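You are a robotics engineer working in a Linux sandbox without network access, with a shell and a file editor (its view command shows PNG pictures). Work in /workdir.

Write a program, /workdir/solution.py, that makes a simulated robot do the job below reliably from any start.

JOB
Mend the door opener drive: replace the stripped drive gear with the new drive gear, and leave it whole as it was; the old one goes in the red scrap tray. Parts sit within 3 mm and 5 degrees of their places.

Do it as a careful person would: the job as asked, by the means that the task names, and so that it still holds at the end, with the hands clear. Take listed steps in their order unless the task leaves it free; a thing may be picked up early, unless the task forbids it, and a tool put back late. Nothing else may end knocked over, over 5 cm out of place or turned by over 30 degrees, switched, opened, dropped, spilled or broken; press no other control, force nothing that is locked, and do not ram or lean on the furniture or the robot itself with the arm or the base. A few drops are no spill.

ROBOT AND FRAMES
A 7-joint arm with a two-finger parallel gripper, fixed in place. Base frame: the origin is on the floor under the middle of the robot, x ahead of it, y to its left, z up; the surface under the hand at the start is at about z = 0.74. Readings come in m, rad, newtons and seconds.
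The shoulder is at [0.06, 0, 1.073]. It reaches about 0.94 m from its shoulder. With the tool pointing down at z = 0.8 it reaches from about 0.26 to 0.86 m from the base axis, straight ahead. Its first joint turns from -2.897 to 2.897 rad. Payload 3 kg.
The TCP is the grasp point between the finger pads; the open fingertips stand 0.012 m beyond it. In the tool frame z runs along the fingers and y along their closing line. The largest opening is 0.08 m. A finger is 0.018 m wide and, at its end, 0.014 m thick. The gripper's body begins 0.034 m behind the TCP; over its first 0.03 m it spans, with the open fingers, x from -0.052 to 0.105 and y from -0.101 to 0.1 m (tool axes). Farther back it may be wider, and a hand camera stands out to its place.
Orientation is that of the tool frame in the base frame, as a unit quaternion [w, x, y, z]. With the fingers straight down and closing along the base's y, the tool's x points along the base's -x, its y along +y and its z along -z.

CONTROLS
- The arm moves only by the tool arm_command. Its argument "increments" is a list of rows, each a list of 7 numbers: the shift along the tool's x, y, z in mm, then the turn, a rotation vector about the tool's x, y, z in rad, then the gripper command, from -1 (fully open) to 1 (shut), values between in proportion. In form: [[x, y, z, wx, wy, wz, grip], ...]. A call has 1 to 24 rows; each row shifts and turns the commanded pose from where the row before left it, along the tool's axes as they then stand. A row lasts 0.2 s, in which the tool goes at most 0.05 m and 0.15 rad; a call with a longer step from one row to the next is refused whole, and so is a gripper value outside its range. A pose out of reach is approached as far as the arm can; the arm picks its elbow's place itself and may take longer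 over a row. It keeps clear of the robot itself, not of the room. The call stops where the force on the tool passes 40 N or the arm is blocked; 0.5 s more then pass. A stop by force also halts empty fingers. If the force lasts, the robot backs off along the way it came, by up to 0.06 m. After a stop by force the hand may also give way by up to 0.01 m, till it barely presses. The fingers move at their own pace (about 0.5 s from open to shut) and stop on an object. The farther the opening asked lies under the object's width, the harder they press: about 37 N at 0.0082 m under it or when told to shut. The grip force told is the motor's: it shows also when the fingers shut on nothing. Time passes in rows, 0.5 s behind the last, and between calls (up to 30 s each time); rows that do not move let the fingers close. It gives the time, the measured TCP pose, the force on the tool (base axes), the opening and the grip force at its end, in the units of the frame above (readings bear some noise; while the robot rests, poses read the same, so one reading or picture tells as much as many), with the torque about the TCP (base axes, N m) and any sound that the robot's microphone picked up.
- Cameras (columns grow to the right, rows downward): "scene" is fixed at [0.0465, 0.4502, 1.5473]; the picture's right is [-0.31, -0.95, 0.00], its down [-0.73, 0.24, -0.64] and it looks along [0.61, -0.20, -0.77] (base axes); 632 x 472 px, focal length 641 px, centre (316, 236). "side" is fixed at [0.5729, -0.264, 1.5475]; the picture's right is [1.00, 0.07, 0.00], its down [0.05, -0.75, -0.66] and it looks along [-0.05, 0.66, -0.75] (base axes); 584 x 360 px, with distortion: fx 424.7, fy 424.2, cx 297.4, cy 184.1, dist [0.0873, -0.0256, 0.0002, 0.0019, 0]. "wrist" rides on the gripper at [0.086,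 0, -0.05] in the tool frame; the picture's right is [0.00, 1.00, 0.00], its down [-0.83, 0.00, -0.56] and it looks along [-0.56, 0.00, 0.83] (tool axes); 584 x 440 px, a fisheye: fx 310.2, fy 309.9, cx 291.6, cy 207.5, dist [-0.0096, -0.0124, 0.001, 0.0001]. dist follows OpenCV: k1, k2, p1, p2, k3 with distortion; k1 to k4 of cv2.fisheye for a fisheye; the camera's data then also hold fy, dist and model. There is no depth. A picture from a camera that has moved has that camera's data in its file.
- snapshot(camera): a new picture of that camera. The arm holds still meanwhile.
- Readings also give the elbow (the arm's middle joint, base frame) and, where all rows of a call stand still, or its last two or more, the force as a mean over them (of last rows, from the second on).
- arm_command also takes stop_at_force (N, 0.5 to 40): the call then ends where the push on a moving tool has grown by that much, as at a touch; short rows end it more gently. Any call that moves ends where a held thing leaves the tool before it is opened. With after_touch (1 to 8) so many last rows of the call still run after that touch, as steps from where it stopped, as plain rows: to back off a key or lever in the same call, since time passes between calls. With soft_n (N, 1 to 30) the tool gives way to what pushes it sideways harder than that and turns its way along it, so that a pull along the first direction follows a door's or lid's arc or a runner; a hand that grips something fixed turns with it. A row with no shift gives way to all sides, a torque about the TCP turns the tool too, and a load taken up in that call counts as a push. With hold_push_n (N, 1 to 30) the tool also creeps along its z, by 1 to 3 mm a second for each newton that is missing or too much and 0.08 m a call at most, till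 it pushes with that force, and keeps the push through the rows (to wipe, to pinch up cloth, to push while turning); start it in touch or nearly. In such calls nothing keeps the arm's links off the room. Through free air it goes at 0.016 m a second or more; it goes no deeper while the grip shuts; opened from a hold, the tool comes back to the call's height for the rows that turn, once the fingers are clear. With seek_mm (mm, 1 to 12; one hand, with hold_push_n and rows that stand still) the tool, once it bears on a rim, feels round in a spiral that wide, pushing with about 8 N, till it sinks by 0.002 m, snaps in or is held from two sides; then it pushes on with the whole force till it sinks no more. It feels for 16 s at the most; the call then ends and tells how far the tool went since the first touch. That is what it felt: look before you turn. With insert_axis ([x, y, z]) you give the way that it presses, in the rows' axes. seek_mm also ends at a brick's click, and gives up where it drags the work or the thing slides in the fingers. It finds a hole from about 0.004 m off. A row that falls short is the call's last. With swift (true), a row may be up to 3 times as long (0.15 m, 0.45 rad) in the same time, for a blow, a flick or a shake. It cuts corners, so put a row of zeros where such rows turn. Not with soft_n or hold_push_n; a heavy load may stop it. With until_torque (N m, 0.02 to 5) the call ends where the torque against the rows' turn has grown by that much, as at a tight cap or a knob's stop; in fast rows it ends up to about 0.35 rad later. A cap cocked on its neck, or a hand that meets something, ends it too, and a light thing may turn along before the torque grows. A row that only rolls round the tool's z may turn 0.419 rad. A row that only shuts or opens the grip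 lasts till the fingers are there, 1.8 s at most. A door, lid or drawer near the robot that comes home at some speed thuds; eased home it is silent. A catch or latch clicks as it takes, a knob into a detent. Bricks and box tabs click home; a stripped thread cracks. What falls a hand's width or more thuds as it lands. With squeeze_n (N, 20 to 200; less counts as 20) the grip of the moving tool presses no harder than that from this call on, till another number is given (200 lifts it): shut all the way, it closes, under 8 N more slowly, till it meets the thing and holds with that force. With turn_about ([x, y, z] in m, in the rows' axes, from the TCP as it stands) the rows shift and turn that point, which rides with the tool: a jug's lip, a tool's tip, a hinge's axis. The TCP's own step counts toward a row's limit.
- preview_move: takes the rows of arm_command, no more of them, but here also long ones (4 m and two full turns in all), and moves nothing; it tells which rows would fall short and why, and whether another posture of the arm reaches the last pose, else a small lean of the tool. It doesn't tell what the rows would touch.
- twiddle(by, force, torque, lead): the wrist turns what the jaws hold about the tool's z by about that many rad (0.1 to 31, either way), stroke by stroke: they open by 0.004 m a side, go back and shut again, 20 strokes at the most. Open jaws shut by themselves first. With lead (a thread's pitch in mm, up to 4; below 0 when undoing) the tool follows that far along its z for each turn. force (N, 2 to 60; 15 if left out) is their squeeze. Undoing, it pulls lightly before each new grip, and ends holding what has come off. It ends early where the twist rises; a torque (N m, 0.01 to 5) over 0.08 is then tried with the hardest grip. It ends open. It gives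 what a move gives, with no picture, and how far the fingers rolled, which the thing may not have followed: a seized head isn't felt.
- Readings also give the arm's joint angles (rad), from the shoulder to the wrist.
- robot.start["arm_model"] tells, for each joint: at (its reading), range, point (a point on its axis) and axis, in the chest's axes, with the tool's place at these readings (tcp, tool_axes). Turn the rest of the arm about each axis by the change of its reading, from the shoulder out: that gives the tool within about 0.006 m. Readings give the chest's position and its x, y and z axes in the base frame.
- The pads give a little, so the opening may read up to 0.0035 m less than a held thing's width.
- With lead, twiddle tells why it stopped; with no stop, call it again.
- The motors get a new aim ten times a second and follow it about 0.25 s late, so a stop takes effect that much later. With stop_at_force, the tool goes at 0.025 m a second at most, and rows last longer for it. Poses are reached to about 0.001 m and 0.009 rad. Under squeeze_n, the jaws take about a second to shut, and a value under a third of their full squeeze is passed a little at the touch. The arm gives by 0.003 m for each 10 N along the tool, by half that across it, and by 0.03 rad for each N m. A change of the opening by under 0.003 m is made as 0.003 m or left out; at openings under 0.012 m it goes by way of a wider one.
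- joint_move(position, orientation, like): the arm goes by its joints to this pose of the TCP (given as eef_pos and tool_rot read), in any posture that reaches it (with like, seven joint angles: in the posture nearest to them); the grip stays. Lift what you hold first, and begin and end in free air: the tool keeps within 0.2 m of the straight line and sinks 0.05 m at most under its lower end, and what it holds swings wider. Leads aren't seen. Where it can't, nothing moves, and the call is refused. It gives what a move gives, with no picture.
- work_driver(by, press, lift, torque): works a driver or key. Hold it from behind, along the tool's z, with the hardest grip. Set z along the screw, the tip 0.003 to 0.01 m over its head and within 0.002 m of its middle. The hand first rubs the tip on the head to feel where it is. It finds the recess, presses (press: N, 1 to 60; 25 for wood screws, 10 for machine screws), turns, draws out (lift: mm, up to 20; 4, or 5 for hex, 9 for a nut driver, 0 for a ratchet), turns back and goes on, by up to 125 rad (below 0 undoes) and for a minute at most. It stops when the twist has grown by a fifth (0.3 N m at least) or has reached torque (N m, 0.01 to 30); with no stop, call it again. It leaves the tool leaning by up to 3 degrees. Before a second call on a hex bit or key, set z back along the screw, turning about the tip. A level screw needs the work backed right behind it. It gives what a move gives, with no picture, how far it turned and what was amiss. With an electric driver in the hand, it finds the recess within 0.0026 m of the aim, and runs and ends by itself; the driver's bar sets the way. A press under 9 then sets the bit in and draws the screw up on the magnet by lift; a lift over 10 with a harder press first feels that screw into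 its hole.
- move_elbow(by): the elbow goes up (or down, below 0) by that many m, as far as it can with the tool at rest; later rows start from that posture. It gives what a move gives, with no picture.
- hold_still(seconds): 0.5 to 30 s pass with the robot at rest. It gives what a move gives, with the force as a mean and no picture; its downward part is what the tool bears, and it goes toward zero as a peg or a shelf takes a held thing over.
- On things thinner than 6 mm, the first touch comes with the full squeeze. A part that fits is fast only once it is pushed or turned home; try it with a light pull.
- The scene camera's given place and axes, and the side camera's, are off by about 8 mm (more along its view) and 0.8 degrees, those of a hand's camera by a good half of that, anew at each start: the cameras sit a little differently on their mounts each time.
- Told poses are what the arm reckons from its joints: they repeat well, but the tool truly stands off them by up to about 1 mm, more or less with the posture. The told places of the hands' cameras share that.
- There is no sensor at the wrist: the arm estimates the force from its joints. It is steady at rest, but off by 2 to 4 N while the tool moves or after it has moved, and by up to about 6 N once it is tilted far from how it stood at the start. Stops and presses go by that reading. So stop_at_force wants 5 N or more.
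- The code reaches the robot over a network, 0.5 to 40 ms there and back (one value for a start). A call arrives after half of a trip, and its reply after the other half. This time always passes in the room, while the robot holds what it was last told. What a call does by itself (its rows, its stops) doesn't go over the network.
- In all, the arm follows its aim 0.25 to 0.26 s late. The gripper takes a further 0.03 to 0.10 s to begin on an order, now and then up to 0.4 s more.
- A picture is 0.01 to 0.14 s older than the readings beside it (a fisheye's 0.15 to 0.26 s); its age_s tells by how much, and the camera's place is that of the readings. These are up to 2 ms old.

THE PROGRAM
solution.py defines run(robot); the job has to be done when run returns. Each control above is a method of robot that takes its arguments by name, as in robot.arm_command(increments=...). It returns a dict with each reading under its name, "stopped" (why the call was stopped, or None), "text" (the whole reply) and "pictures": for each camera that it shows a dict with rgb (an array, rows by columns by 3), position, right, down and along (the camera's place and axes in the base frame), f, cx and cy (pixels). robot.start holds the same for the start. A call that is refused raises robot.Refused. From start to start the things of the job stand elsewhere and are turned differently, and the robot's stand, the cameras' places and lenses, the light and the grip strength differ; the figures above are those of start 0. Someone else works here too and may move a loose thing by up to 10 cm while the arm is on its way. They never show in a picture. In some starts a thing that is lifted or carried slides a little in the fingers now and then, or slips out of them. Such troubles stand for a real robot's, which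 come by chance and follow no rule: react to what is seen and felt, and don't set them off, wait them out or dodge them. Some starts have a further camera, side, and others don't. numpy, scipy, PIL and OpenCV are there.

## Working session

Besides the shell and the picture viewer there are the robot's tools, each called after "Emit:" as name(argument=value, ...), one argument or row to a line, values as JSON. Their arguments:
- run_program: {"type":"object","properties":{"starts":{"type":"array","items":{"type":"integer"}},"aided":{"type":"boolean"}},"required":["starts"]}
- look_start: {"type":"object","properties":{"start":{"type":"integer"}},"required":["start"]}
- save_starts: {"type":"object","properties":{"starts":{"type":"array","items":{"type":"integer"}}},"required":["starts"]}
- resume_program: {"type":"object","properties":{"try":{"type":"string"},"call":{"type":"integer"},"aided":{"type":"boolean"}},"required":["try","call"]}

Start 0 reads:
clock: 0.0
eef_pos: [0.4735, 0.165, 1.1488]
tool_rot: [0.0, 0.0, 1.0, 0.0]
force: [0.0, 0.0, 0.0]
torque: [0.0, 0.0, 0.0]
opening: 0.0799
grip_force: 0.1
joint angles: [0.353, -0.358, 0.024, 2.248, 0.009, 1.251, 0.372]
elbow: [0.0279, -0.0099, 1.398]
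chest position: [0.0, 0.0, 1.073]
chest axes: [[1.0, 0.0, 0.0], [0.0, 1.0, 0.0], [0.0, 0.0, 1.0]]
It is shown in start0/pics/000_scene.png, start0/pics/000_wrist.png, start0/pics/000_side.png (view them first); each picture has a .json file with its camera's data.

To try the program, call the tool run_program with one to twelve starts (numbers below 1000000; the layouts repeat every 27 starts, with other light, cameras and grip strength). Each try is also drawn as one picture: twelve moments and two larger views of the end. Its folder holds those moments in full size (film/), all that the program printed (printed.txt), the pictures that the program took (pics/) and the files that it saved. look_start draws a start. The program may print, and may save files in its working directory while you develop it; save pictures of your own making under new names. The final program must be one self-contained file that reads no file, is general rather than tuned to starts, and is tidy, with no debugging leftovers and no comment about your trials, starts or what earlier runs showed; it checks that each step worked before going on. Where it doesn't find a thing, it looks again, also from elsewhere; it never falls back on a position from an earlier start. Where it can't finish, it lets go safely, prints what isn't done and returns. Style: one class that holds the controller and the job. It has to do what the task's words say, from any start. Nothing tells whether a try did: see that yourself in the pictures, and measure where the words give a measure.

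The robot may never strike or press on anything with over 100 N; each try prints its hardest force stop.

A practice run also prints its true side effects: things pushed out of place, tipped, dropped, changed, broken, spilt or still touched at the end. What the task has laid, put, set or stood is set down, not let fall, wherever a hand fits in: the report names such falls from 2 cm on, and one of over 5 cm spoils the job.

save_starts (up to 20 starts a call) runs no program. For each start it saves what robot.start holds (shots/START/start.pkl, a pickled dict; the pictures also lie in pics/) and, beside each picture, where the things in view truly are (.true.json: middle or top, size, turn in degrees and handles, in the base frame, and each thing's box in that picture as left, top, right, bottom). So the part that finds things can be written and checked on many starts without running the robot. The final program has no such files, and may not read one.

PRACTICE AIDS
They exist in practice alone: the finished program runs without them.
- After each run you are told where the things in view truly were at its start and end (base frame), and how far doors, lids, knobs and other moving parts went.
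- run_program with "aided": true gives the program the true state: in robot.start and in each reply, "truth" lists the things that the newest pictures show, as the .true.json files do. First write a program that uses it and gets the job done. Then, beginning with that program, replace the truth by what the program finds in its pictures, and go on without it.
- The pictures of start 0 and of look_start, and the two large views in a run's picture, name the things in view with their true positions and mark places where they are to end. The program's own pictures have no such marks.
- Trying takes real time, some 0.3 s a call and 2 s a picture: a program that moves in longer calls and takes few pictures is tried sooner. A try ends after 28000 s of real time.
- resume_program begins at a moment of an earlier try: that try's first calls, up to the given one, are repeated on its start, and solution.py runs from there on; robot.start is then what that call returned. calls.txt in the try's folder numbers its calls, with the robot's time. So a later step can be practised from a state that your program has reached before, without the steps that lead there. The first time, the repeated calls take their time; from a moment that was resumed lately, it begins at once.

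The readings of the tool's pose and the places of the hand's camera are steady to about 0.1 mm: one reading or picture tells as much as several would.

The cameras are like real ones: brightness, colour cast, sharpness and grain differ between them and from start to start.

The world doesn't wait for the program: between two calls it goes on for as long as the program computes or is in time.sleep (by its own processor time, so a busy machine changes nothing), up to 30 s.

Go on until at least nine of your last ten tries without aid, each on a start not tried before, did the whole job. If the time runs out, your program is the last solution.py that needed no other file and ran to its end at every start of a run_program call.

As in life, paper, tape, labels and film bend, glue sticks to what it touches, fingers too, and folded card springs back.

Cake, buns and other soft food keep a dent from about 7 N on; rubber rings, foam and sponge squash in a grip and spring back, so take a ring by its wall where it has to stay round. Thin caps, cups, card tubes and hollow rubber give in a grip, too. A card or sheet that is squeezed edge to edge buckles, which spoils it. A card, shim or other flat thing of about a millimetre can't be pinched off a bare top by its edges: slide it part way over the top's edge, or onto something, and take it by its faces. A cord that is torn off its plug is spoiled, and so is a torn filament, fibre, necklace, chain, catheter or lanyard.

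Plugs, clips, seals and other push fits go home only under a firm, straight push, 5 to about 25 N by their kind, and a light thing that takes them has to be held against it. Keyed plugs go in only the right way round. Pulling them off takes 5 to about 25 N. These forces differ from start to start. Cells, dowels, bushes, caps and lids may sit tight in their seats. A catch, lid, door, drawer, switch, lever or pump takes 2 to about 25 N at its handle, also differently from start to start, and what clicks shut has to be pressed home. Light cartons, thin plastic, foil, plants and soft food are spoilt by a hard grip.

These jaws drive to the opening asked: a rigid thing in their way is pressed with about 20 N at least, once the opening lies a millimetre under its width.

```bash
cd /workdir; ls -laR . | head -50; for f in start0/pics/*.json; do echo $f; cat $f; echo; done; nproc; python3 -V; pip list 2>/dev/null
```

```text
.:
total 16
drwxr-xr-x  4 agent agent 4096 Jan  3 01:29 .
drwxr-xr-x 22 root  root  4096 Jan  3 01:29 ..
drwxr-xr-x  2 agent agent 4096 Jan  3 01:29 pics
drwxr-xr-x  3 agent agent 4096 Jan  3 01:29 start0

./pics:
total 8
drwxr-xr-x 2 agent agent 4096 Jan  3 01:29 .
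drwxr-xr-x 4 agent agent 4096 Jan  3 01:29 ..

./start0:
total 12
drwxr-xr-x 3 agent agent 4096 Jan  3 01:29 .
drwxr-xr-x 4 agent agent 4096 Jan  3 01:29 ..
drwxr-xr-x 2 agent agent 4096 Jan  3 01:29 pics

./start0/pics:
total 1160
drwxr-xr-x 2 agent agent   4096 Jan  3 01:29 .
drwxr-xr-x 3 agent agent   4096 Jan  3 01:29 ..
-rw-r--r-- 1 agent agent    197 Jan  1  1970 000_scene.json
-rw-r--r-- 1 agent agent 484784 Jan  1  1970 000_scene.png
-rw-r--r-- 1 agent agent    274 Jan  1  1970 000_side.json
-rw-r--r-- 1 agent agent 309966 Jan  1  1970 000_side.png
-rw-r--r-- 1 agent agent    266 Jan  1  1970 000_wrist.json
-rw-r--r-- 1 agent agent 365681 Jan  1  1970 000_wrist.png
start0/pics/000_scene.json
{"position": [0.0465, 0.4502, 1.5473], "right": [-0.314, -0.9494, 0.0], "down": [-0.731, 0.2418, -0.6381], "along": [0.6058, -0.2004, -0.7699], "f": 640.6, "cx": 316.0, "cy": 236.0, "age_s": 0.104}
start0/pics/000_side.json
{"position": [0.5729, -0.264, 1.5475], "right": [0.9974, 0.0727, 0.0], "down": [0.0544, -0.7469, -0.6627], "along": [-0.0482, 0.661, -0.7488], "f": 424.7, "cx": 297.4, "cy": 184.1, "fy": 424.2, "dist": [0.0873, -0.0256, 0.0002, 0.0019, 0], "model": "radial", "age_s": 0.133}
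start0/pics/000_wrist.json
{"position": [0.3867, 0.1637, 1.1983], "right": [0.0, 1.0, 0.0004], "down": [0.8257, -0.0003, 0.564], "along": [0.564, 0.0003, -0.8257], "f": 310.2, "cx": 291.6, "cy": 207.5, "fy": 309.9, "dist": [-0.0096, -0.0124, 0.001, 0.0001], "model": "fisheye", "age_s": 0.175}
2
Python 3.13.15
```

View /workdir/start0/pics/000_scene.png

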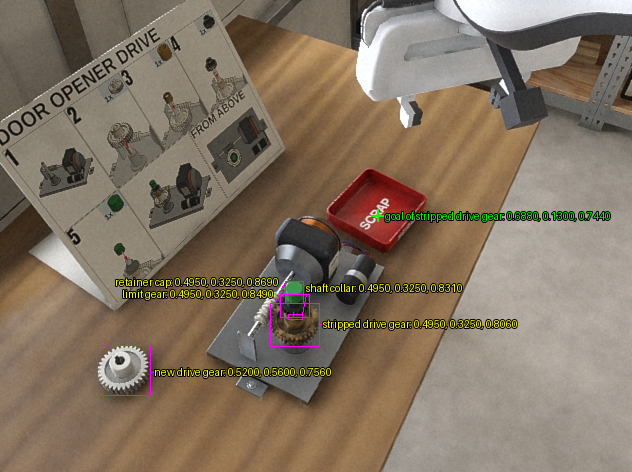

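View /workdir/start0/pics/000_wrist.png

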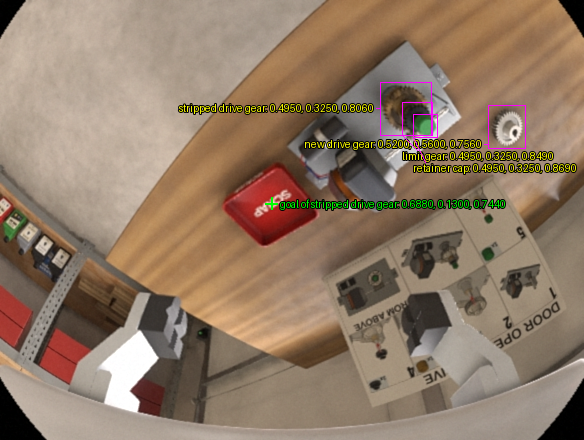

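View /workdir/start0/pics/000_side.png

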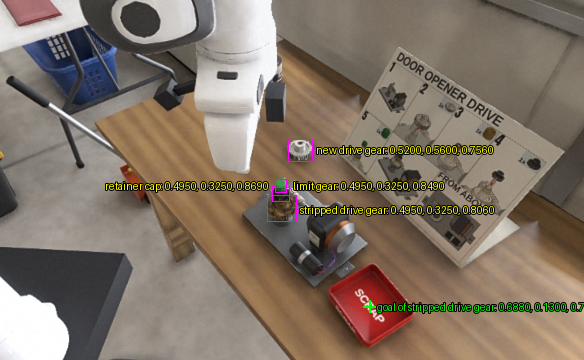

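Emit:
save_starts(
  starts=[0,1,2,3,4,5,6,7,8,9,10,11,12,13,14,15,16,17,18,19],
)

```text
shots/0: start.pkl, pics/000_scene.true.json, pics/000_wrist.true.json, pics/000_side.true.json
shots/1: start.pkl, pics/000_scene.true.json, pics/000_wrist.true.json, pics/000_side.true.json
shots/2: start.pkl, pics/000_scene.true.json, pics/000_wrist.true.json, pics/000_side.true.json
shots/3: start.pkl, pics/000_scene.true.json, pics/000_wrist.true.json, pics/000_side.true.json
shots/4: start.pkl, pics/000_scene.true.json, pics/000_wrist.true.json, pics/000_side.true.json
shots/5: start.pkl, pics/000_scene.true.json, pics/000_wrist.true.json, pics/000_side.true.json
shots/6: start.pkl, pics/000_scene.true.json, pics/000_wrist.true.json, pics/000_side.true.json
shots/7: start.pkl, pics/000_scene.true.json, pics/000_wrist.true.json, pics/000_side.true.json
shots/8: start.pkl, pics/000_scene.true.json, pics/000_wrist.true.json, pics/000_side.true.json
shots/9: start.pkl, pics/000_scene.true.json, pics/000_wrist.true.json, pics/000_side.true.json
shots/10: start.pkl, pics/000_scene.true.json, pics/000_wrist.true.json, pics/000_side.true.json
shots/11: start.pkl, pics/000_scene.true.json, pics/000_wrist.true.json, pics/000_side.true.json
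shots/12: start.pkl, pics/000_scene.true.json, pics/000_wrist.true.json, pics/000_side.true.json
shots/13: start.pkl, pics/000_scene.true.json, pics/000_wrist.true.json, pics/000_side.true.json
shots/14: start.pkl, pics/000_scene.true.json, pics/000_wrist.true.json, pics/000_side.true.json
shots/15: start.pkl, pics/000_scene.true.json, pics/000_wrist.true.json, pics/000_side.true.json
shots/16: start.pkl, pics/000_scene.true.json, pics/000_wrist.true.json, pics/000_side.true.json
shots/17: start.pkl, pics/000_scene.true.json, pics/000_wrist.true.json, pics/000_side.true.json
shots/18: start.pkl, pics/000_scene.true.json, pics/000_wrist.true.json, pics/000_side.true.json
shots/19: start.pkl, pics/000_scene.true.json, pics/000_wrist.true.json, pics/000_side.true.json
```

```bash
cd /workdir; python3 -c "
import numpy, scipy, cv2, PIL; print(numpy.__version__, scipy.__version__, cv2.__version__, PIL.__version__)"; ls; ls -R shots/0; cat shots/0/pics/*.true.json; free -g
```

```text
2.3.5 1.16.1 4.12.0 12.3.0
pics
shots
start0
shots/0:
pics
start.pkl

shots/0/pics:
000_scene.json
000_scene.png
000_scene.true.json
000_side.json
000_side.png
000_side.true.json
000_wrist.json
000_wrist.png
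000_wrist.true.json
{"time_s": 0.0, "things": [{"name": "new drive gear", "centre": [0.52, 0.56, 0.756], "size": [0.063, 0.063, 0.033], "yaw": 30.0, "tilt": 0, "foot_top_z": [0.74, 0.773], "box": [97, 345, 150, 395]}, {"name": "shaft collar", "centre": [0.495, 0.325, 0.831], "size": [0.021, 0.021, 0.016], "yaw": -45.0, "tilt": 0, "foot_top_z": [0.823, 0.839], "box": [288, 314, 302, 319]}, {"name": "limit gear", "centre": [0.495, 0.325, 0.849], "size": [0.033, 0.033, 0.02], "yaw": -45.0, "tilt": 0, "foot_top_z": [0.839, 0.859], "box": [280, 294, 309, 317]}, {"name": "retainer cap", "centre": [0.495, 0.325, 0.869], "size": [0.023, 0.023, 0.017], "yaw": -45.0, "tilt": 0, "foot_top_z": [0.861, 0.878], "box": [285, 281, 303, 303]}, {"name": "stripped drive gear", "centre": [0.495, 0.325, 0.806], "size": [0.063, 0.063, 0.033], "yaw": -135.0, "tilt": 0, "foot_top_z": [0.79, 0.823], "box": [270, 303, 319, 346]}, {"name": "red scrap tray", "top": [0.688, 0.13, 0.744], "size": [0.12, 0.11], "yaw": -54.0}]}{"time_s": 0.0, "things": [{"name": "new drive gear", "centre": [0.52, 0.56, 0.756], "size": [0.063, 0.063, 0.033], "yaw": 30.0, "tilt": 0, "foot_top_z": [0.74, 0.773], "box": [288, 139, 312, 161]}, {"name": "shaft collar", "centre": [0.495, 0.325, 0.831], "size": [0.021, 0.021, 0.016], "yaw": -45.0, "tilt": 0, "foot_top_z": [0.823, 0.839]}, {"name": "limit gear", "centre": [0.495, 0.325, 0.849], "size": [0.033, 0.033, 0.02], "yaw": -45.0, "tilt": 0, "foot_top_z": [0.839, 0.859], "box": [272, 187, 289, 201]}, {"name": "retainer cap", "centre": [0.495, 0.325, 0.869], "size": [0.023, 0.023, 0.017], "yaw": -45.0, "tilt": 0, "foot_top_z": [0.861, 0.878], "box": [275, 179, 286, 192]}, {"name": "stripped drive gear", "centre": [0.495, 0.325, 0.806], "size": [0.063, 0.063, 0.033], "yaw":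 -135.0, "tilt": 0, "foot_top_z": [0.79, 0.823], "box": [267, 195, 296, 221]}, {"name": "red scrap tray", "top": [0.688, 0.13, 0.744], "size": [0.12, 0.11], "yaw": -54.0}]}{"time_s": 0.0, "things": [{"name": "new drive gear", "centre": [0.52, 0.56, 0.756], "size": [0.063, 0.063, 0.033], "yaw": 30.0, "tilt": 0, "foot_top_z": [0.74, 0.773], "box": [488, 105, 525, 148]}, {"name": "shaft collar", "centre": [0.495, 0.325, 0.831], "size": [0.021, 0.021, 0.016], "yaw": -45.0, "tilt": 0, "foot_top_z": [0.823, 0.839]}, {"name": "limit gear", "centre": [0.495, 0.325, 0.849], "size": [0.033, 0.033, 0.02], "yaw": -45.0, "tilt": 0, "foot_top_z": [0.839, 0.859], "box": [402, 102, 432, 135]}, {"name": "retainer cap", "centre": [0.495, 0.325, 0.869], "size": [0.023, 0.023, 0.017], "yaw": -45.0, "tilt": 0, "foot_top_z": [0.861, 0.878], "box": [413, 114, 437, 137]}, {"name": "stripped drive gear", "centre": [0.495, 0.325, 0.806], "size": [0.063, 0.063, 0.033], "yaw": -135.0, "tilt": 0, "foot_top_z": [0.79, 0.823], "box": [380, 82, 431, 135]}, {"name": "red scrap tray", "top": [0.688, 0.13, 0.744], "size": [0.12, 0.11], "yaw": -54.0}]}               total        used        free      shared  buff/cache   available
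Mem:               3           0           3           0           0           3
Swap:              0           0           0
```

Emit:
save_starts(
  starts=[20,21,22,23,24,25,26,27,28,29,30,31,32,33,34,35,36,37,38,39],
)

```text
shots/20: start.pkl, pics/000_scene.true.json, pics/000_wrist.true.json, pics/000_side.true.json
shots/21: start.pkl, pics/000_scene.true.json, pics/000_wrist.true.json, pics/000_side.true.json
shots/22: start.pkl, pics/000_scene.true.json, pics/000_wrist.true.json, pics/000_side.true.json
shots/23: start.pkl, pics/000_scene.true.json, pics/000_wrist.true.json, pics/000_side.true.json
shots/24: start.pkl, pics/000_scene.true.json, pics/000_wrist.true.json, pics/000_side.true.json
shots/25: start.pkl, pics/000_scene.true.json, pics/000_wrist.true.json, pics/000_side.true.json
shots/26: start.pkl, pics/000_scene.true.json, pics/000_wrist.true.json, pics/000_side.true.json
shots/27: start.pkl, pics/000_scene.true.json, pics/000_wrist.true.json, pics/000_side.true.json
shots/28: start.pkl, pics/000_scene.true.json, pics/000_wrist.true.json, pics/000_side.true.json
shots/29: start.pkl, pics/000_scene.true.json, pics/000_wrist.true.json, pics/000_side.true.json
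shots/30: start.pkl, pics/000_scene.true.json, pics/000_wrist.true.json, pics/000_side.true.json
shots/31: start.pkl, pics/000_scene.true.json, pics/000_wrist.true.json, pics/000_side.true.json
shots/32: start.pkl, pics/000_scene.true.json, pics/000_wrist.true.json, pics/000_side.true.json
shots/33: start.pkl, pics/000_scene.true.json, pics/000_wrist.true.json, pics/000_side.true.json
shots/34: start.pkl, pics/000_scene.true.json, pics/000_wrist.true.json, pics/000_side.true.json
shots/35: start.pkl, pics/000_scene.true.json, pics/000_wrist.true.json, pics/000_side.true.json
shots/36: start.pkl, pics/000_scene.true.json, pics/000_wrist.true.json, pics/000_side.true.json
shots/37: start.pkl, pics/000_scene.true.json, pics/000_wrist.true.json, pics/000_side.true.json
shots/38: start.pkl, pics/000_scene.true.json, pics/000_wrist.true.json, pics/000_side.true.json
shots/39: start.pkl, pics/000_scene.true.json, pics/000_wrist.true.json, pics/000_side.true.json
```

```bash
cd /workdir; cat > /tmp/a.py <<'E'
import json,glob,pickle,numpy as np,os
d=pickle.load(open('shots/0/start.pkl','rb'))
for k,v in d.items():
    if k!='pictures': print(k,v)
print({k:{a:(b if a!='rgb' else b.shape) for a,b in v.items()} for k,v in d['pictures'].items()})
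for s in range(40):
    if not os.path.exists(f'shots/{s}'): continue
    d=pickle.load(open(f'shots/{s}/start.pkl','rb'))
    th={}
    for f in glob.glob(f'shots/{s}/pics/*.true.json'):
        for t in json.load(open(f))['things']: th[t['name']]=t
    print(s,list(d['pictures']),d['eef_pos'],d['chest_position'] if 'chest_position' in d else '')
    for n,t in th.items(): print('    ',n,t.get('centre',t.get('top')),t['size'],t['yaw'],t.get('foot_top_z'))
E
python3 /tmp/a.py
```

```text
stopped None
text clock: 0.0
eef_pos: [0.4735, 0.165, 1.1488]
tool_rot: [0.0, 0.0, 1.0, 0.0]
force: [0.0, 0.0, 0.0]
torque: [0.0, 0.0, 0.0]
opening: 0.0799
grip_force: 0.1
joint angles: [0.353, -0.358, 0.024, 2.248, 0.009, 1.251, 0.372]
elbow: [0.0279, -0.0099, 1.398]
chest position: [0.0, 0.0, 1.073]
chest axes: [[1.0, 0.0, 0.0], [0.0, 1.0, 0.0], [0.0, 0.0, 1.0]]
clock 0.0
eef_pos [0.4735, 0.165, 1.1488]
tool_rot [0.0, 0.0, 1.0, 0.0]
force [0.0, 0.0, 0.0]
torque [0.0, 0.0, 0.0]
opening 0.0799
grip_force 0.1
joint angles [0.353, -0.358, 0.024, 2.248, 0.009, 1.251, 0.372]
elbow [0.0279, -0.0099, 1.398]
chest position [0.0, 0.0, 1.073]
chest axes [[1.0, 0.0, 0.0], [0.0, 1.0, 0.0], [0.0, 0.0, 1.0]]
arm_model {'at': [0.35186, -0.35779, 0.02443, 2.24781, 0.0089, 1.25105, 0.37193], 'range': [[-2.86234, 2.86234], [-1.72788, 1.72788], [-2.86234, 2.86234], [0.10472, 3.03687], [-2.86234, 2.86234], [-0.57596, 3.12414], [-3.64774, 2.07694]], 'point': [[0.06, 0.0, 0.0], [0.06, 0.0, 0.0], [-0.0439, -0.0381, 0.296], [0.0279, -0.0096, 0.3249], [0.3914, 0.1329, 0.2827], [0.3914, 0.1329, 0.2827], [0.4735, 0.1649, 0.1757]], 'axis': [[0.0, 0.0, 1.0], [-0.3447, 0.9387, 0.0], [-0.3288, -0.1207, 0.9367], [-0.366, 0.9306, -0.0085], [0.8846, 0.345, -0.3139], [-0.3634, 0.9316, 0.0], [0.0004, 0.0001, -1.0]], 'slides':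 [False, False, False, False, False, False, False], 'tcp': [0.4735, 0.1649, 0.0757], 'tool_axes': [[-1.0, 0.0, -0.0004], [0.0, 1.0, 0.0001], [0.0004, 0.0001, -1.0]]}
{'scene': {'position': array([0.0465, 0.4502, 1.5473]), 'right': array([-0.314 , -0.9494,  0.    ]), 'down': array([-0.731 ,  0.2418, -0.6381]), 'along': array([ 0.6058, -0.2004, -0.7699]), 'f': 640.6, 'cx': 316.0, 'cy': 236.0, 'age_s': 0.104, 'rgb': (472, 632, 3)}, 'wrist': {'position': array([0.3867, 0.1637, 1.1983]), 'right': array([0.e+00, 1.e+00, 4.e-04]), 'down': array([ 8.257e-01, -3.000e-04,  5.640e-01]), 'along': array([ 5.640e-01,  3.000e-04, -8.257e-01]), 'f': 310.2, 'cx': 291.6, 'cy': 207.5, 'fy': 309.9, 'dist': array([-0.0096, -0.0124,  0.001 ,  0.0001]), 'model': 'fisheye', 'age_s': 0.175, 'rgb': (440, 584, 3)}, 'side': {'position': array([ 0.5729, -0.264 ,  1.5475]), 'right': array([0.9974, 0.0727, 0.    ]), 'down': array([ 0.0544, -0.7469, -0.6627]), 'along': array([-0.0482,  0.661 , -0.7488]), 'f': 424.7, 'cx': 297.4, 'cy': 184.1, 'fy': 424.2, 'dist': array([ 0.0873, -0.0256,  0.0002,  0.0019,  0.    ]), 'model': 'radial', 'age_s': 0.133, 'rgb': (360, 584, 3)}}
0 ['scene', 'wrist', 'side'] [0.4735, 0.165, 1.1488] 
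     new drive gear [0.52, 0.56, 0.756] [0.063, 0.063, 0.033] 30.0 [0.74, 0.773]
     shaft collar [0.495, 0.325, 0.831] [0.021, 0.021, 0.016] -45.0 [0.823, 0.839]
     limit gear [0.495, 0.325, 0.849] [0.033, 0.033, 0.02] -45.0 [0.839, 0.859]
     retainer cap [0.495, 0.325, 0.869] [0.023, 0.023, 0.017] -45.0 [0.861, 0.878]
     stripped drive gear [0.495, 0.325, 0.806] [0.063, 0.063, 0.033] -135.0 [0.79, 0.823]
     red scrap tray [0.688, 0.13, 0.744] [0.12, 0.11] -54.0 None
1 ['scene', 'wrist', 'side'] [0.4443, 0.0532, 1.1462] 
     new drive gear [0.425, 0.734, 0.756] [0.063, 0.063, 0.033] -157.0 [0.74, 0.773]
     shaft collar [0.53, 0.502, 0.831] [0.021, 0.021, 0.016] -45.0 [0.823, 0.839]
     limit gear [0.53, 0.502, 0.849] [0.033, 0.033, 0.02] -45.0 [0.839, 0.859]
     retainer cap [0.53, 0.502, 0.869] [0.023, 0.023, 0.017] -45.0 [0.861, 0.878]
     stripped drive gear [0.53, 0.502, 0.806] [0.063, 0.063, 0.033] -135.0 [0.79, 0.823]
     red scrap tray [0.731, 0.228, 0.744] [0.12, 0.11] -23.0 None
2 ['scene', 'wrist', 'side'] [0.2774, 0.2546, 1.1287] 
     new drive gear [0.393, 0.642, 0.756] [0.063, 0.063, 0.033] 93.0 [0.74, 0.773]
     shaft collar [0.495, 0.396, 0.831] [0.021, 0.021, 0.016] -45.0 [0.823, 0.839]
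     limit gear [0.495, 0.396, 0.849] [0.033, 0.033, 0.02] -45.0 [0.839, 0.859]
     retainer cap [0.495, 0.396, 0.869] [0.023, 0.023, 0.017] -45.0 [0.861, 0.878]
     stripped drive gear [0.495, 0.396, 0.806] [0.063, 0.063, 0.033] -135.0 [0.79, 0.823]
     red scrap tray [0.684, 0.145, 0.744] [0.12, 0.11] -51.0 None
3 ['scene', 'wrist', 'side'] [0.4543, 0.3262, 1.1196] 
     new drive gear [0.493, 0.526, 0.756] [0.063, 0.063, 0.033] 101.0 [0.74, 0.773]
     shaft collar [0.672, 0.431, 0.831] [0.021, 0.021, 0.016] -45.0 [0.823, 0.839]
     limit gear [0.672, 0.431, 0.849] [0.033, 0.033, 0.02] -45.0 [0.839, 0.859]
     retainer cap [0.672, 0.431, 0.869] [0.023, 0.023, 0.017] -45.0 [0.861, 0.878]
     stripped drive gear [0.672, 0.431, 0.806] [0.063, 0.063, 0.033] -135.0 [0.79, 0.823]
     red scrap tray [0.798, 0.185, 0.744] [0.12, 0.11] -42.0 None
4 ['scene', 'wrist', 'side'] [0.4775, 0.2272, 1.1181] 
     new drive gear [0.388, 0.424, 0.756] [0.063, 0.063, 0.033] -67.0 [0.74, 0.773]
     shaft collar [0.495, 0.467, 0.831] [0.021, 0.021, 0.016] -45.0 [0.823, 0.839]
     limit gear [0.495, 0.467, 0.849] [0.033, 0.033, 0.02] -45.0 [0.839, 0.859]
     retainer cap [0.495, 0.467, 0.869] [0.023, 0.023, 0.017] -45.0 [0.861, 0.878]
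     stripped drive gear [0.495, 0.467, 0.806] [0.063, 0.063, 0.033] -135.0 [0.79, 0.823]
     red scrap tray [0.635, 0.2, 0.744] [0.12, 0.11] -35.0 None
     scrap tray [0.635, 0.2, 0.754] [0.13, 0.12, 0.028] -35.0 [0.74, 0.768]
5 ['scene', 'wrist', 'side'] [0.3018, 0.38, 1.1126] 
     new drive gear [0.304, 0.499, 0.756] [0.063, 0.063, 0.033] -146.0 [0.74, 0.773]
     shaft collar [0.46, 0.361, 0.831] [0.021, 0.021, 0.016] -45.0 [0.823, 0.839]
     limit gear [0.46, 0.361, 0.849] [0.033, 0.033, 0.02] -45.0 [0.839, 0.859]
     retainer cap [0.46, 0.361, 0.869] [0.023, 0.023, 0.017] -45.0 [0.861, 0.878]
     stripped drive gear [0.46, 0.361, 0.806] [0.063, 0.063, 0.033] -135.0 [0.79, 0.823]
     red scrap tray [0.617, 0.104, 0.744] [0.12, 0.11] -73.0 None
     leaflet [0.604, 0.557, 0.873] [0.42, 0.193, 0.265] -36.0 [0.74, 1.005]
6 ['scene', 'wrist', 'side'] [0.4555, 0.1666, 1.1339] 
     new drive gear [0.467, 0.543, 0.756] [0.063, 0.063, 0.033] 115.0 [0.74, 0.773]
     shaft collar [0.601, 0.431, 0.831] [0.021, 0.021, 0.016] -45.0 [0.823, 0.839]
     limit gear [0.601, 0.431, 0.849] [0.033, 0.033, 0.02] -45.0 [0.839, 0.859]
     retainer cap [0.601, 0.431, 0.869] [0.023, 0.023, 0.017] -45.0 [0.861, 0.878]
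     stripped drive gear [0.601, 0.431, 0.806] [0.063, 0.063, 0.033] -135.0 [0.79, 0.823]
     red scrap tray [0.802, 0.212, 0.744] [0.12, 0.11] -40.0 None
7 ['scene', 'wrist', 'side'] [0.5141, 0.0563, 1.1473] 
     new drive gear [0.421, 0.633, 0.756] [0.063, 0.063, 0.033] -67.0 [0.74, 0.773]
     shaft collar [0.495, 0.467, 0.831] [0.021, 0.021, 0.016] -45.0 [0.823, 0.839]
     limit gear [0.495, 0.467, 0.849] [0.033, 0.033, 0.02] -45.0 [0.839, 0.859]
     retainer cap [0.495, 0.467, 0.869] [0.023, 0.023, 0.017] -45.0 [0.861, 0.878]
     stripped drive gear [0.495, 0.467, 0.806] [0.063, 0.063, 0.033] -135.0 [0.79, 0.823]
     red scrap tray [0.659, 0.213, 0.744] [0.12, 0.11] -38.0 None
8 ['scene', 'wrist', 'side'] [0.1828, 0.4207, 1.126] 
     new drive gear [0.441, 0.443, 0.756] [0.063, 0.063, 0.033] 107.0 [0.74, 0.773]
     shaft collar [0.566, 0.396, 0.831] [0.021, 0.021, 0.016] -45.0 [0.823, 0.839]
     limit gear [0.566, 0.396, 0.849] [0.033, 0.033, 0.02] -45.0 [0.839, 0.859]
     retainer cap [0.566, 0.396, 0.869] [0.023, 0.023, 0.017] -45.0 [0.861, 0.878]
     stripped drive gear [0.566, 0.396, 0.806] [0.063, 0.063, 0.033] -135.0 [0.79, 0.823]
     red scrap tray [0.778, 0.142, 0.744] [0.12, 0.11] -38.0 None
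9 ['scene', 'wrist', 'side'] [0.4076, -0.0775, 1.1184] 
     new drive gear [0.398, 0.523, 0.756] [0.063, 0.063, 0.033] 147.0 [0.74, 0.773]
     shaft collar [0.495, 0.325, 0.831] [0.021, 0.021, 0.016] -45.0 [0.823, 0.839]
     limit gear [0.495, 0.325, 0.849] [0.033, 0.033, 0.02] -45.0 [0.839, 0.859]
     retainer cap [0.495, 0.325, 0.869] [0.023, 0.023, 0.017] -45.0 [0.861, 0.878]
     stripped drive gear [0.495, 0.325, 0.806] [0.063, 0.063, 0.033] -135.0 [0.79, 0.823]
     red scrap tray [0.675, 0.051, 0.744] [0.12, 0.11] -15.0 None
10 ['scene', 'wrist', 'side'] [0.4297, 0.0414, 1.1299] 
     new drive gear [0.405, 0.398, 0.756] [0.063, 0.063, 0.033] 41.0 [0.74, 0.773]
     shaft collar [0.53, 0.431, 0.831] [0.021, 0.021, 0.016] -45.0 [0.823, 0.839]
     limit gear [0.53, 0.431, 0.849] [0.033, 0.033, 0.02] -45.0 [0.839, 0.859]
     retainer cap [0.53, 0.431, 0.869] [0.023, 0.023, 0.017] -45.0 [0.861, 0.878]
     stripped drive gear [0.53, 0.431, 0.806] [0.063, 0.063, 0.033] -135.0 [0.79, 0.823]
     red scrap tray [0.677, 0.2, 0.744] [0.12, 0.11] -32.0 None
11 ['scene', 'wrist', 'side'] [0.3736, 0.3108, 1.0535] 
     new drive gear [0.483, 0.327, 0.756] [0.063, 0.063, 0.033] -19.0 [0.74, 0.773]
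     shaft collar [0.566, 0.396, 0.831] [0.021, 0.021, 0.016] -45.0 [0.823, 0.839]
     limit gear [0.566, 0.396, 0.849] [0.033, 0.033, 0.02] -45.0 [0.839, 0.859]
     retainer cap [0.566, 0.396, 0.869] [0.023, 0.023, 0.017] -45.0 [0.861, 0.878]
     stripped drive gear [0.566, 0.396, 0.806] [0.063, 0.063, 0.033] -135.0 [0.79, 0.823]
     red scrap tray [0.674, 0.144, 0.744] [0.12, 0.11] -46.0 None
12 ['scene', 'wrist', 'side'] [0.1507, 0.5015, 1.0959] 
     new drive gear [0.465, 0.692, 0.756] [0.063, 0.063, 0.033] -105.0 [0.74, 0.773]
     shaft collar [0.495, 0.467, 0.831] [0.021, 0.021, 0.016] -45.0 [0.823, 0.839]
     limit gear [0.495, 0.467, 0.849] [0.033, 0.033, 0.02] -45.0 [0.839, 0.859]
     retainer cap [0.495, 0.467, 0.869] [0.023, 0.023, 0.017] -45.0 [0.861, 0.878]
     stripped drive gear [0.495, 0.467, 0.806] [0.063, 0.063, 0.033] -135.0 [0.79, 0.823]
     red scrap tray [0.645, 0.222, 0.744] [0.12, 0.11] -47.0 None
13 ['scene', 'wrist', 'side'] [0.3987, 0.2753, 1.1149] 
     new drive gear [0.504, 0.584, 0.756] [0.063, 0.063, 0.033] 2.0 [0.74, 0.773]
     shaft collar [0.601, 0.431, 0.831] [0.021, 0.021, 0.016] -45.0 [0.823, 0.839]
     limit gear [0.601, 0.431, 0.849] [0.033, 0.033, 0.02] -45.0 [0.839, 0.859]
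     retainer cap [0.601, 0.431, 0.869] [0.023, 0.023, 0.017] -45.0 [0.861, 0.878]
     stripped drive gear [0.601, 0.431, 0.806] [0.063, 0.063, 0.033] -135.0 [0.79, 0.823]
     red scrap tray [0.793, 0.147, 0.744] [0.12, 0.11] -72.0 None
14 ['scene', 'wrist', 'side'] [0.5181, 0.0091, 1.1254] 
     new drive gear [0.424, 0.465, 0.756] [0.063, 0.063, 0.033] -154.0 [0.74, 0.773]
     shaft collar [0.566, 0.396, 0.831] [0.021, 0.021, 0.016] -45.0 [0.823, 0.839]
     limit gear [0.566, 0.396, 0.849] [0.033, 0.033, 0.02] -45.0 [0.839, 0.859]
     retainer cap [0.566, 0.396, 0.869] [0.023, 0.023, 0.017] -45.0 [0.861, 0.878]
     stripped drive gear [0.566, 0.396, 0.806] [0.063, 0.063, 0.033] -135.0 [0.79, 0.823]
     red scrap tray [0.801, 0.242, 0.744] [0.12, 0.11] -42.0 None
15 ['scene', 'wrist', 'side'] [0.3604, 0.1492, 1.0964] 
     new drive gear [0.34, 0.609, 0.756] [0.063, 0.063, 0.033] -29.0 [0.74, 0.773]
     shaft collar [0.53, 0.502, 0.831] [0.021, 0.021, 0.016] -45.0 [0.823, 0.839]
     limit gear [0.53, 0.502, 0.849] [0.033, 0.033, 0.02] -45.0 [0.839, 0.859]
     retainer cap [0.53, 0.502, 0.869] [0.023, 0.023, 0.017] -45.0 [0.861, 0.878]
     stripped drive gear [0.53, 0.502, 0.806] [0.063, 0.063, 0.033] -135.0 [0.79, 0.823]
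     red scrap tray [0.764, 0.3, 0.744] [0.12, 0.11] -52.0 None
16 ['scene', 'wrist', 'side'] [0.2119, 0.3961, 1.0739] 
     new drive gear [0.442, 0.615, 0.756] [0.063, 0.063, 0.033] -156.0 [0.74, 0.773]
     shaft collar [0.566, 0.467, 0.831] [0.021, 0.021, 0.016] -45.0 [0.823, 0.839]
     limit gear [0.566, 0.467, 0.849] [0.033, 0.033, 0.02] -45.0 [0.839, 0.859]
     retainer cap [0.566, 0.467, 0.869] [0.023, 0.023, 0.017] -45.0 [0.861, 0.878]
     stripped drive gear [0.566, 0.467, 0.806] [0.063, 0.063, 0.033] -135.0 [0.79, 0.823]
     red scrap tray [0.754, 0.205, 0.744] [0.12, 0.11] -45.0 None
17 ['scene', 'wrist', 'side'] [0.4462, 0.3166, 1.06] 
     new drive gear [0.295, 0.553, 0.756] [0.063, 0.063, 0.033] -148.0 [0.74, 0.773]
     shaft collar [0.46, 0.431, 0.831] [0.021, 0.021, 0.016] -45.0 [0.823, 0.839]
     limit gear [0.46, 0.431, 0.849] [0.033, 0.033, 0.02] -45.0 [0.839, 0.859]
     retainer cap [0.46, 0.431, 0.869] [0.023, 0.023, 0.017] -45.0 [0.861, 0.878]
     stripped drive gear [0.46, 0.431, 0.806] [0.063, 0.063, 0.033] -135.0 [0.79, 0.823]
     red scrap tray [0.598, 0.199, 0.744] [0.12, 0.11] -68.0 None
     scrap tray [0.598, 0.199, 0.754] [0.13, 0.12, 0.028] -68.0 [0.74, 0.768]
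     leaflet [0.742, 0.528, 0.873] [0.42, 0.193, 0.265] -30.0 [0.74, 1.005]
18 ['scene', 'wrist', 'side'] [0.4697, 0.2139, 1.0609] 
     new drive gear [0.492, 0.18, 0.756] [0.063, 0.063, 0.033] -177.0 [0.74, 0.773]
     shaft collar [0.58, -0.02, 0.831] [0.021, 0.021, 0.016] -90.0 [0.823, 0.839]
     limit gear [0.58, -0.02, 0.849] [0.033, 0.033, 0.02] -90.0 [0.839, 0.859]
     retainer cap [0.58, -0.02, 0.869] [0.023, 0.023, 0.017] -90.0 [0.861, 0.878]
     stripped drive gear [0.58, -0.02, 0.806] [0.063, 0.063, 0.033] 180.0 [0.79, 0.823]
     red scrap tray [0.524, -0.347, 0.744] [0.12, 0.11] -120.0 None
19 ['scene', 'wrist', 'side'] [0.1165, 0.3925, 1.1066] 
     new drive gear [0.324, 0.652, 0.756] [0.063, 0.063, 0.033] -144.0 [0.74, 0.773]
     shaft collar [0.566, 0.467, 0.831] [0.021, 0.021, 0.016] -45.0 [0.823, 0.839]
     limit gear [0.566, 0.467, 0.849] [0.033, 0.033, 0.02] -45.0 [0.839, 0.859]
     retainer cap [0.566, 0.467, 0.869] [0.023, 0.023, 0.017] -45.0 [0.861, 0.878]
     stripped drive gear [0.566, 0.467, 0.806] [0.063, 0.063, 0.033] -135.0 [0.79, 0.823]
     red scrap tray [0.725, 0.206, 0.744] [0.12, 0.11] -7.0 None
20 ['scene', 'wrist', 'side'] [0.3612, 0.428, 1.089] 
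     new drive gear [0.488, 0.611, 0.756] [0.063, 0.063, 0.033] -38.0 [0.74, 0.773]
     shaft collar [0.566, 0.396, 0.831] [0.021, 0.021, 0.016] -45.0 [0.823, 0.839]
     limit gear [0.566, 0.396, 0.849] [0.033, 0.033, 0.02] -45.0 [0.839, 0.859]
     retainer cap [0.566, 0.396, 0.869] [0.023, 0.023, 0.017] -45.0 [0.861, 0.878]
     stripped drive gear [0.566, 0.396, 0.806] [0.063, 0.063, 0.033] -135.0 [0.79, 0.823]
     red scrap tray [0.745, 0.127, 0.744] [0.12, 0.11] -76.0 None
21 ['scene', 'wrist', 'side'] [0.3644, 0.3204, 1.0734] 
     new drive gear [0.44, 0.736, 0.756] [0.063, 0.063, 0.033] 87.0 [0.74, 0.773]
     shaft collar [0.46, 0.431, 0.831] [0.021, 0.021, 0.016] -45.0 [0.823, 0.839]
     limit gear [0.46, 0.431, 0.849] [0.033, 0.033, 0.02] -45.0 [0.839, 0.859]
     retainer cap [0.46, 0.431, 0.869] [0.023, 0.023, 0.017] -45.0 [0.861, 0.878]
     stripped drive gear [0.46, 0.431, 0.806] [0.063, 0.063, 0.033] -135.0 [0.79, 0.823]
     red scrap tray [0.68, 0.175, 0.744] [0.12, 0.11] -36.0 None
22 ['scene', 'wrist', 'side'] [0.4009, 0.3715, 1.1009] 
     new drive gear [0.321, 0.511, 0.756] [0.063, 0.063, 0.033] -33.0 [0.74, 0.773]
     shaft collar [0.495, 0.467, 0.831] [0.021, 0.021, 0.016] -45.0 [0.823, 0.839]
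     limit gear [0.495, 0.467, 0.849] [0.033, 0.033, 0.02] -45.0 [0.839, 0.859]
     retainer cap [0.495, 0.467, 0.869] [0.023, 0.023, 0.017] -45.0 [0.861, 0.878]
     stripped drive gear [0.495, 0.467, 0.806] [0.063, 0.063, 0.033] -135.0 [0.79, 0.823]
     red scrap tray [0.705, 0.269, 0.744] [0.12, 0.11] -43.0 None
23 ['scene', 'wrist', 'side'] [0.5296, 0.0557, 1.0525] 
     new drive gear [0.529, 0.568, 0.756] [0.063, 0.063, 0.033] -130.0 [0.74, 0.773]
     shaft collar [0.495, 0.396, 0.831] [0.021, 0.021, 0.016] -45.0 [0.823, 0.839]
     limit gear [0.495, 0.396, 0.849] [0.033, 0.033, 0.02] -45.0 [0.839, 0.859]
     retainer cap [0.495, 0.396, 0.869] [0.023, 0.023, 0.017] -45.0 [0.861, 0.878]
     stripped drive gear [0.495, 0.396, 0.806] [0.063, 0.063, 0.033] -135.0 [0.79, 0.823]
     red scrap tray [0.733, 0.219, 0.744] [0.12, 0.11] -10.0 None
     scrap tray [0.733, 0.219, 0.754] [0.13, 0.12, 0.028] -10.0 [0.74, 0.768]
24 ['scene', 'wrist', 'side'] [0.4121, -0.0383, 1.1574] 
     new drive gear [0.444, 0.459, 0.756] [0.063, 0.063, 0.033] 105.0 [0.74, 0.773]
     shaft collar [0.566, 0.396, 0.831] [0.021, 0.021, 0.016] -45.0 [0.823, 0.839]
     limit gear [0.566, 0.396, 0.849] [0.033, 0.033, 0.02] -45.0 [0.839, 0.859]
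     retainer cap [0.566, 0.396, 0.869] [0.023, 0.023, 0.017] -45.0 [0.861, 0.878]
     stripped drive gear [0.566, 0.396, 0.806] [0.063, 0.063, 0.033] -135.0 [0.79, 0.823]
     red scrap tray [0.756, 0.187, 0.744] [0.12, 0.11] -64.0 None
25 ['scene', 'wrist', 'side'] [0.1949, 0.3983, 1.1506] 
     new drive gear [0.316, 0.571, 0.756] [0.063, 0.063, 0.033] 12.0 [0.74, 0.773]
     shaft collar [0.389, 0.431, 0.831] [0.021, 0.021, 0.016] -45.0 [0.823, 0.839]
     limit gear [0.389, 0.431, 0.849] [0.033, 0.033, 0.02] -45.0 [0.839, 0.859]
     retainer cap [0.389, 0.431, 0.869] [0.023, 0.023, 0.017] -45.0 [0.861, 0.878]
     stripped drive gear [0.389, 0.431, 0.806] [0.063, 0.063, 0.033] -135.0 [0.79, 0.823]
     red scrap tray [0.661, 0.219, 0.744] [0.12, 0.11] -47.0 None
26 ['scene', 'wrist', 'side'] [0.1909, 0.3696, 1.0539] 
     new drive gear [0.461, 0.667, 0.756] [0.063, 0.063, 0.033] -120.0 [0.74, 0.773]
     shaft collar [0.495, 0.396, 0.831] [0.021, 0.021, 0.016] -45.0 [0.823, 0.839]
     limit gear [0.495, 0.396, 0.849] [0.033, 0.033, 0.02] -45.0 [0.839, 0.859]
     retainer cap [0.495, 0.396, 0.869] [0.023, 0.023, 0.017] -45.0 [0.861, 0.878]
     stripped drive gear [0.495, 0.396, 0.806] [0.063, 0.063, 0.033] -135.0 [0.79, 0.823]
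     red scrap tray [0.718, 0.153, 0.744] [0.12, 0.11] -30.0 None
27 ['scene', 'wrist', 'side'] [0.4987, -0.1221, 1.0737] 
     new drive gear [0.52, 0.56, 0.756] [0.063, 0.063, 0.033] 30.0 [0.74, 0.773]
     shaft collar [0.495, 0.325, 0.831] [0.021, 0.021, 0.016] -45.0 [0.823, 0.839]
     limit gear [0.495, 0.325, 0.849] [0.033, 0.033, 0.02] -45.0 [0.839, 0.859]
     retainer cap [0.495, 0.325, 0.869] [0.023, 0.023, 0.017] -45.0 [0.861, 0.878]
     stripped drive gear [0.495, 0.325, 0.806] [0.063, 0.063, 0.033] -135.0 [0.79, 0.823]
     red scrap tray [0.688, 0.13, 0.744] [0.12, 0.11] -54.0 None
28 ['scene', 'wrist', 'side'] [0.3115, 0.4652, 1.0885] 
     new drive gear [0.425, 0.734, 0.756] [0.063, 0.063, 0.033] -157.0 [0.74, 0.773]
     shaft collar [0.53, 0.502, 0.831] [0.021, 0.021, 0.016] -45.0 [0.823, 0.839]
     limit gear [0.53, 0.502, 0.849] [0.033, 0.033, 0.02] -45.0 [0.839, 0.859]
     retainer cap [0.53, 0.502, 0.869] [0.023, 0.023, 0.017] -45.0 [0.861, 0.878]
     stripped drive gear [0.53, 0.502, 0.806] [0.063, 0.063, 0.033] -135.0 [0.79, 0.823]
     red scrap tray [0.731, 0.228, 0.744] [0.12, 0.11] -23.0 None
29 ['scene', 'wrist', 'side'] [0.35, 0.2681, 1.1181] 
     new drive gear [0.393, 0.642, 0.756] [0.063, 0.063, 0.033] 93.0 [0.74, 0.773]
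     shaft collar [0.495, 0.396, 0.831] [0.021, 0.021, 0.016] -45.0 [0.823, 0.839]
     limit gear [0.495, 0.396, 0.849] [0.033, 0.033, 0.02] -45.0 [0.839, 0.859]
     retainer cap [0.495, 0.396, 0.869] [0.023, 0.023, 0.017] -45.0 [0.861, 0.878]
     stripped drive gear [0.495, 0.396, 0.806] [0.063, 0.063, 0.033] -135.0 [0.79, 0.823]
     red scrap tray [0.684, 0.145, 0.744] [0.12, 0.11] -51.0 None
30 ['scene', 'wrist', 'side'] [0.4435, -0.0742, 1.056] 
     new drive gear [0.493, 0.526, 0.756] [0.063, 0.063, 0.033] 101.0 [0.74, 0.773]
     shaft collar [0.672, 0.431, 0.831] [0.021, 0.021, 0.016] -45.0 [0.823, 0.839]
     limit gear [0.672, 0.431, 0.849] [0.033, 0.033, 0.02] -45.0 [0.839, 0.859]
     retainer cap [0.672, 0.431, 0.869] [0.023, 0.023, 0.017] -45.0 [0.861, 0.878]
     stripped drive gear [0.672, 0.431, 0.806] [0.063, 0.063, 0.033] -135.0 [0.79, 0.823]
     red scrap tray [0.798, 0.185, 0.744] [0.12, 0.11] -42.0 None
31 ['scene', 'wrist', 'side'] [0.3644, 0.2205, 1.1281] 
     new drive gear [0.388, 0.424, 0.756] [0.063, 0.063, 0.033] -67.0 [0.74, 0.773]
     shaft collar [0.495, 0.467, 0.831] [0.021, 0.021, 0.016] -45.0 [0.823, 0.839]
     limit gear [0.495, 0.467, 0.849] [0.033, 0.033, 0.02] -45.0 [0.839, 0.859]
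     retainer cap [0.495, 0.467, 0.869] [0.023, 0.023, 0.017] -45.0 [0.861, 0.878]
     stripped drive gear [0.495, 0.467, 0.806] [0.063, 0.063, 0.033] -135.0 [0.79, 0.823]
     red scrap tray [0.635, 0.2, 0.744] [0.12, 0.11] -35.0 None
32 ['scene', 'wrist', 'side'] [0.1494, 0.4548, 1.1517] 
     new drive gear [0.304, 0.499, 0.756] [0.063, 0.063, 0.033] -146.0 [0.74, 0.773]
     shaft collar [0.46, 0.361, 0.831] [0.021, 0.021, 0.016] -45.0 [0.823, 0.839]
     limit gear [0.46, 0.361, 0.849] [0.033, 0.033, 0.02] -45.0 [0.839, 0.859]
     retainer cap [0.46, 0.361, 0.869] [0.023, 0.023, 0.017] -45.0 [0.861, 0.878]
     stripped drive gear [0.46, 0.361, 0.806] [0.063, 0.063, 0.033] -135.0 [0.79, 0.823]
     red scrap tray [0.617, 0.104, 0.744] [0.12, 0.11] -73.0 None
33 ['scene', 'wrist', 'side'] [0.1185, 0.4619, 1.1247] 
     new drive gear [0.467, 0.543, 0.756] [0.063, 0.063, 0.033] 115.0 [0.74, 0.773]
     shaft collar [0.601, 0.431, 0.831] [0.021, 0.021, 0.016] -45.0 [0.823, 0.839]
     limit gear [0.601, 0.431, 0.849] [0.033, 0.033, 0.02] -45.0 [0.839, 0.859]
     retainer cap [0.601, 0.431, 0.869] [0.023, 0.023, 0.017] -45.0 [0.861, 0.878]
     stripped drive gear [0.601, 0.431, 0.806] [0.063, 0.063, 0.033] -135.0 [0.79, 0.823]
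     red scrap tray [0.802, 0.212, 0.744] [0.12, 0.11] -40.0 None
34 ['scene', 'wrist', 'side'] [0.5109, -0.038, 1.0968] 
     new drive gear [0.421, 0.633, 0.756] [0.063, 0.063, 0.033] -67.0 [0.74, 0.773]
     shaft collar [0.495, 0.467, 0.831] [0.021, 0.021, 0.016] -45.0 [0.823, 0.839]
     limit gear [0.495, 0.467, 0.849] [0.033, 0.033, 0.02] -45.0 [0.839, 0.859]
     retainer cap [0.495, 0.467, 0.869] [0.023, 0.023, 0.017] -45.0 [0.861, 0.878]
     stripped drive gear [0.495, 0.467, 0.806] [0.063, 0.063, 0.033] -135.0 [0.79, 0.823]
     red scrap tray [0.659, 0.213, 0.744] [0.12, 0.11] -38.0 None
35 ['scene', 'wrist', 'side'] [0.3132, 0.3707, 1.1429] 
     new drive gear [0.441, 0.443, 0.756] [0.063, 0.063, 0.033] 107.0 [0.74, 0.773]
     shaft collar [0.566, 0.396, 0.831] [0.021, 0.021, 0.016] -45.0 [0.823, 0.839]
     limit gear [0.566, 0.396, 0.849] [0.033, 0.033, 0.02] -45.0 [0.839, 0.859]
     retainer cap [0.566, 0.396, 0.869] [0.023, 0.023, 0.017] -45.0 [0.861, 0.878]
     stripped drive gear [0.566, 0.396, 0.806] [0.063, 0.063, 0.033] -135.0 [0.79, 0.823]
     red scrap tray [0.778, 0.142, 0.744] [0.12, 0.11] -38.0 None
36 ['scene', 'wrist', 'side'] [0.3707, -0.0724, 1.1391] 
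     new drive gear [0.398, 0.523, 0.756] [0.063, 0.063, 0.033] 147.0 [0.74, 0.773]
     shaft collar [0.495, 0.325, 0.831] [0.021, 0.021, 0.016] -45.0 [0.823, 0.839]
     limit gear [0.495, 0.325, 0.849] [0.033, 0.033, 0.02] -45.0 [0.839, 0.859]
     retainer cap [0.495, 0.325, 0.869] [0.023, 0.023, 0.017] -45.0 [0.861, 0.878]
     stripped drive gear [0.495, 0.325, 0.806] [0.063, 0.063, 0.033] -135.0 [0.79, 0.823]
     red scrap tray [0.675, 0.051, 0.744] [0.12, 0.11] -15.0 None
37 ['scene', 'wrist', 'side'] [0.4134, 0.2962, 1.1313] 
     new drive gear [0.405, 0.398, 0.756] [0.063, 0.063, 0.033] 41.0 [0.74, 0.773]
     shaft collar [0.53, 0.431, 0.831] [0.021, 0.021, 0.016] -45.0 [0.823, 0.839]
     limit gear [0.53, 0.431, 0.849] [0.033, 0.033, 0.02] -45.0 [0.839, 0.859]
     retainer cap [0.53, 0.431, 0.869] [0.023, 0.023, 0.017] -45.0 [0.861, 0.878]
     stripped drive gear [0.53, 0.431, 0.806] [0.063, 0.063, 0.033] -135.0 [0.79, 0.823]
     red scrap tray [0.677, 0.2, 0.744] [0.12, 0.11] -32.0 None
38 ['scene', 'wrist', 'side'] [0.2979, 0.383, 1.1613] 
     new drive gear [0.483, 0.327, 0.756] [0.063, 0.063, 0.033] -19.0 [0.74, 0.773]
     shaft collar [0.566, 0.396, 0.831] [0.021, 0.021, 0.016] -45.0 [0.823, 0.839]
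     limit gear [0.566, 0.396, 0.849] [0.033, 0.033, 0.02] -45.0 [0.839, 0.859]
     retainer cap [0.566, 0.396, 0.869] [0.023, 0.023, 0.017] -45.0 [0.861, 0.878]
     stripped drive gear [0.566, 0.396, 0.806] [0.063, 0.063, 0.033] -135.0 [0.79, 0.823]
     red scrap tray [0.674, 0.144, 0.744] [0.12, 0.11] -46.0 None
39 ['scene', 'wrist', 'side'] [0.4966, 0.0543, 1.1609] 
     new drive gear [0.465, 0.692, 0.756] [0.063, 0.063, 0.033] -105.0 [0.74, 0.773]
     shaft collar [0.495, 0.467, 0.831] [0.021, 0.021, 0.016] -45.0 [0.823, 0.839]
     limit gear [0.495, 0.467, 0.849] [0.033, 0.033, 0.02] -45.0 [0.839, 0.859]
     retainer cap [0.495, 0.467, 0.869] [0.023, 0.023, 0.017] -45.0 [0.861, 0.878]
     stripped drive gear [0.495, 0.467, 0.806] [0.063, 0.063, 0.033] -135.0 [0.79, 0.823]
     red scrap tray [0.645, 0.222, 0.744] [0.12, 0.11] -47.0 None
```

```bash
cd /workdir; mkdir -p v; cat > /tmp/m.py <<'E'
import sys,cv2,numpy as np
def montage(files,cols,w=None):
    ims=[cv2.imread(f) for f in files]
    H=max(i.shape[0] for i in ims);W=max(i.shape[1] for i in ims)
    rows=(len(ims)+cols-1)//cols
    M=np.zeros((rows*H,cols*W,3),np.uint8)
    for k,i in enumerate(ims):
        M[k//cols*H:k//cols*H+i.shape[0],k%cols*W:k%cols*W+i.shape[1]]=i
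    return M
if __name__=='__main__':
    cv2.imwrite(sys.argv[1],montage(sys.argv[3:],int(sys.argv[2])))
E
cp /tmp/m.py montage.py
python3 montage.py v/a.png 3 shots/{1,2,3,4,5,11,18,21,25}/pics/000_scene.png
python3 -c "
import cv2
i=cv2.imread('shots/0/pics/000_scene.png')
cv2.imwrite('v/b.png',cv2.resize(i[0:420,0:440],None,fx=3,fy=3,interpolation=cv2.INTER_CUBIC))"
```

```text
(no output)
```

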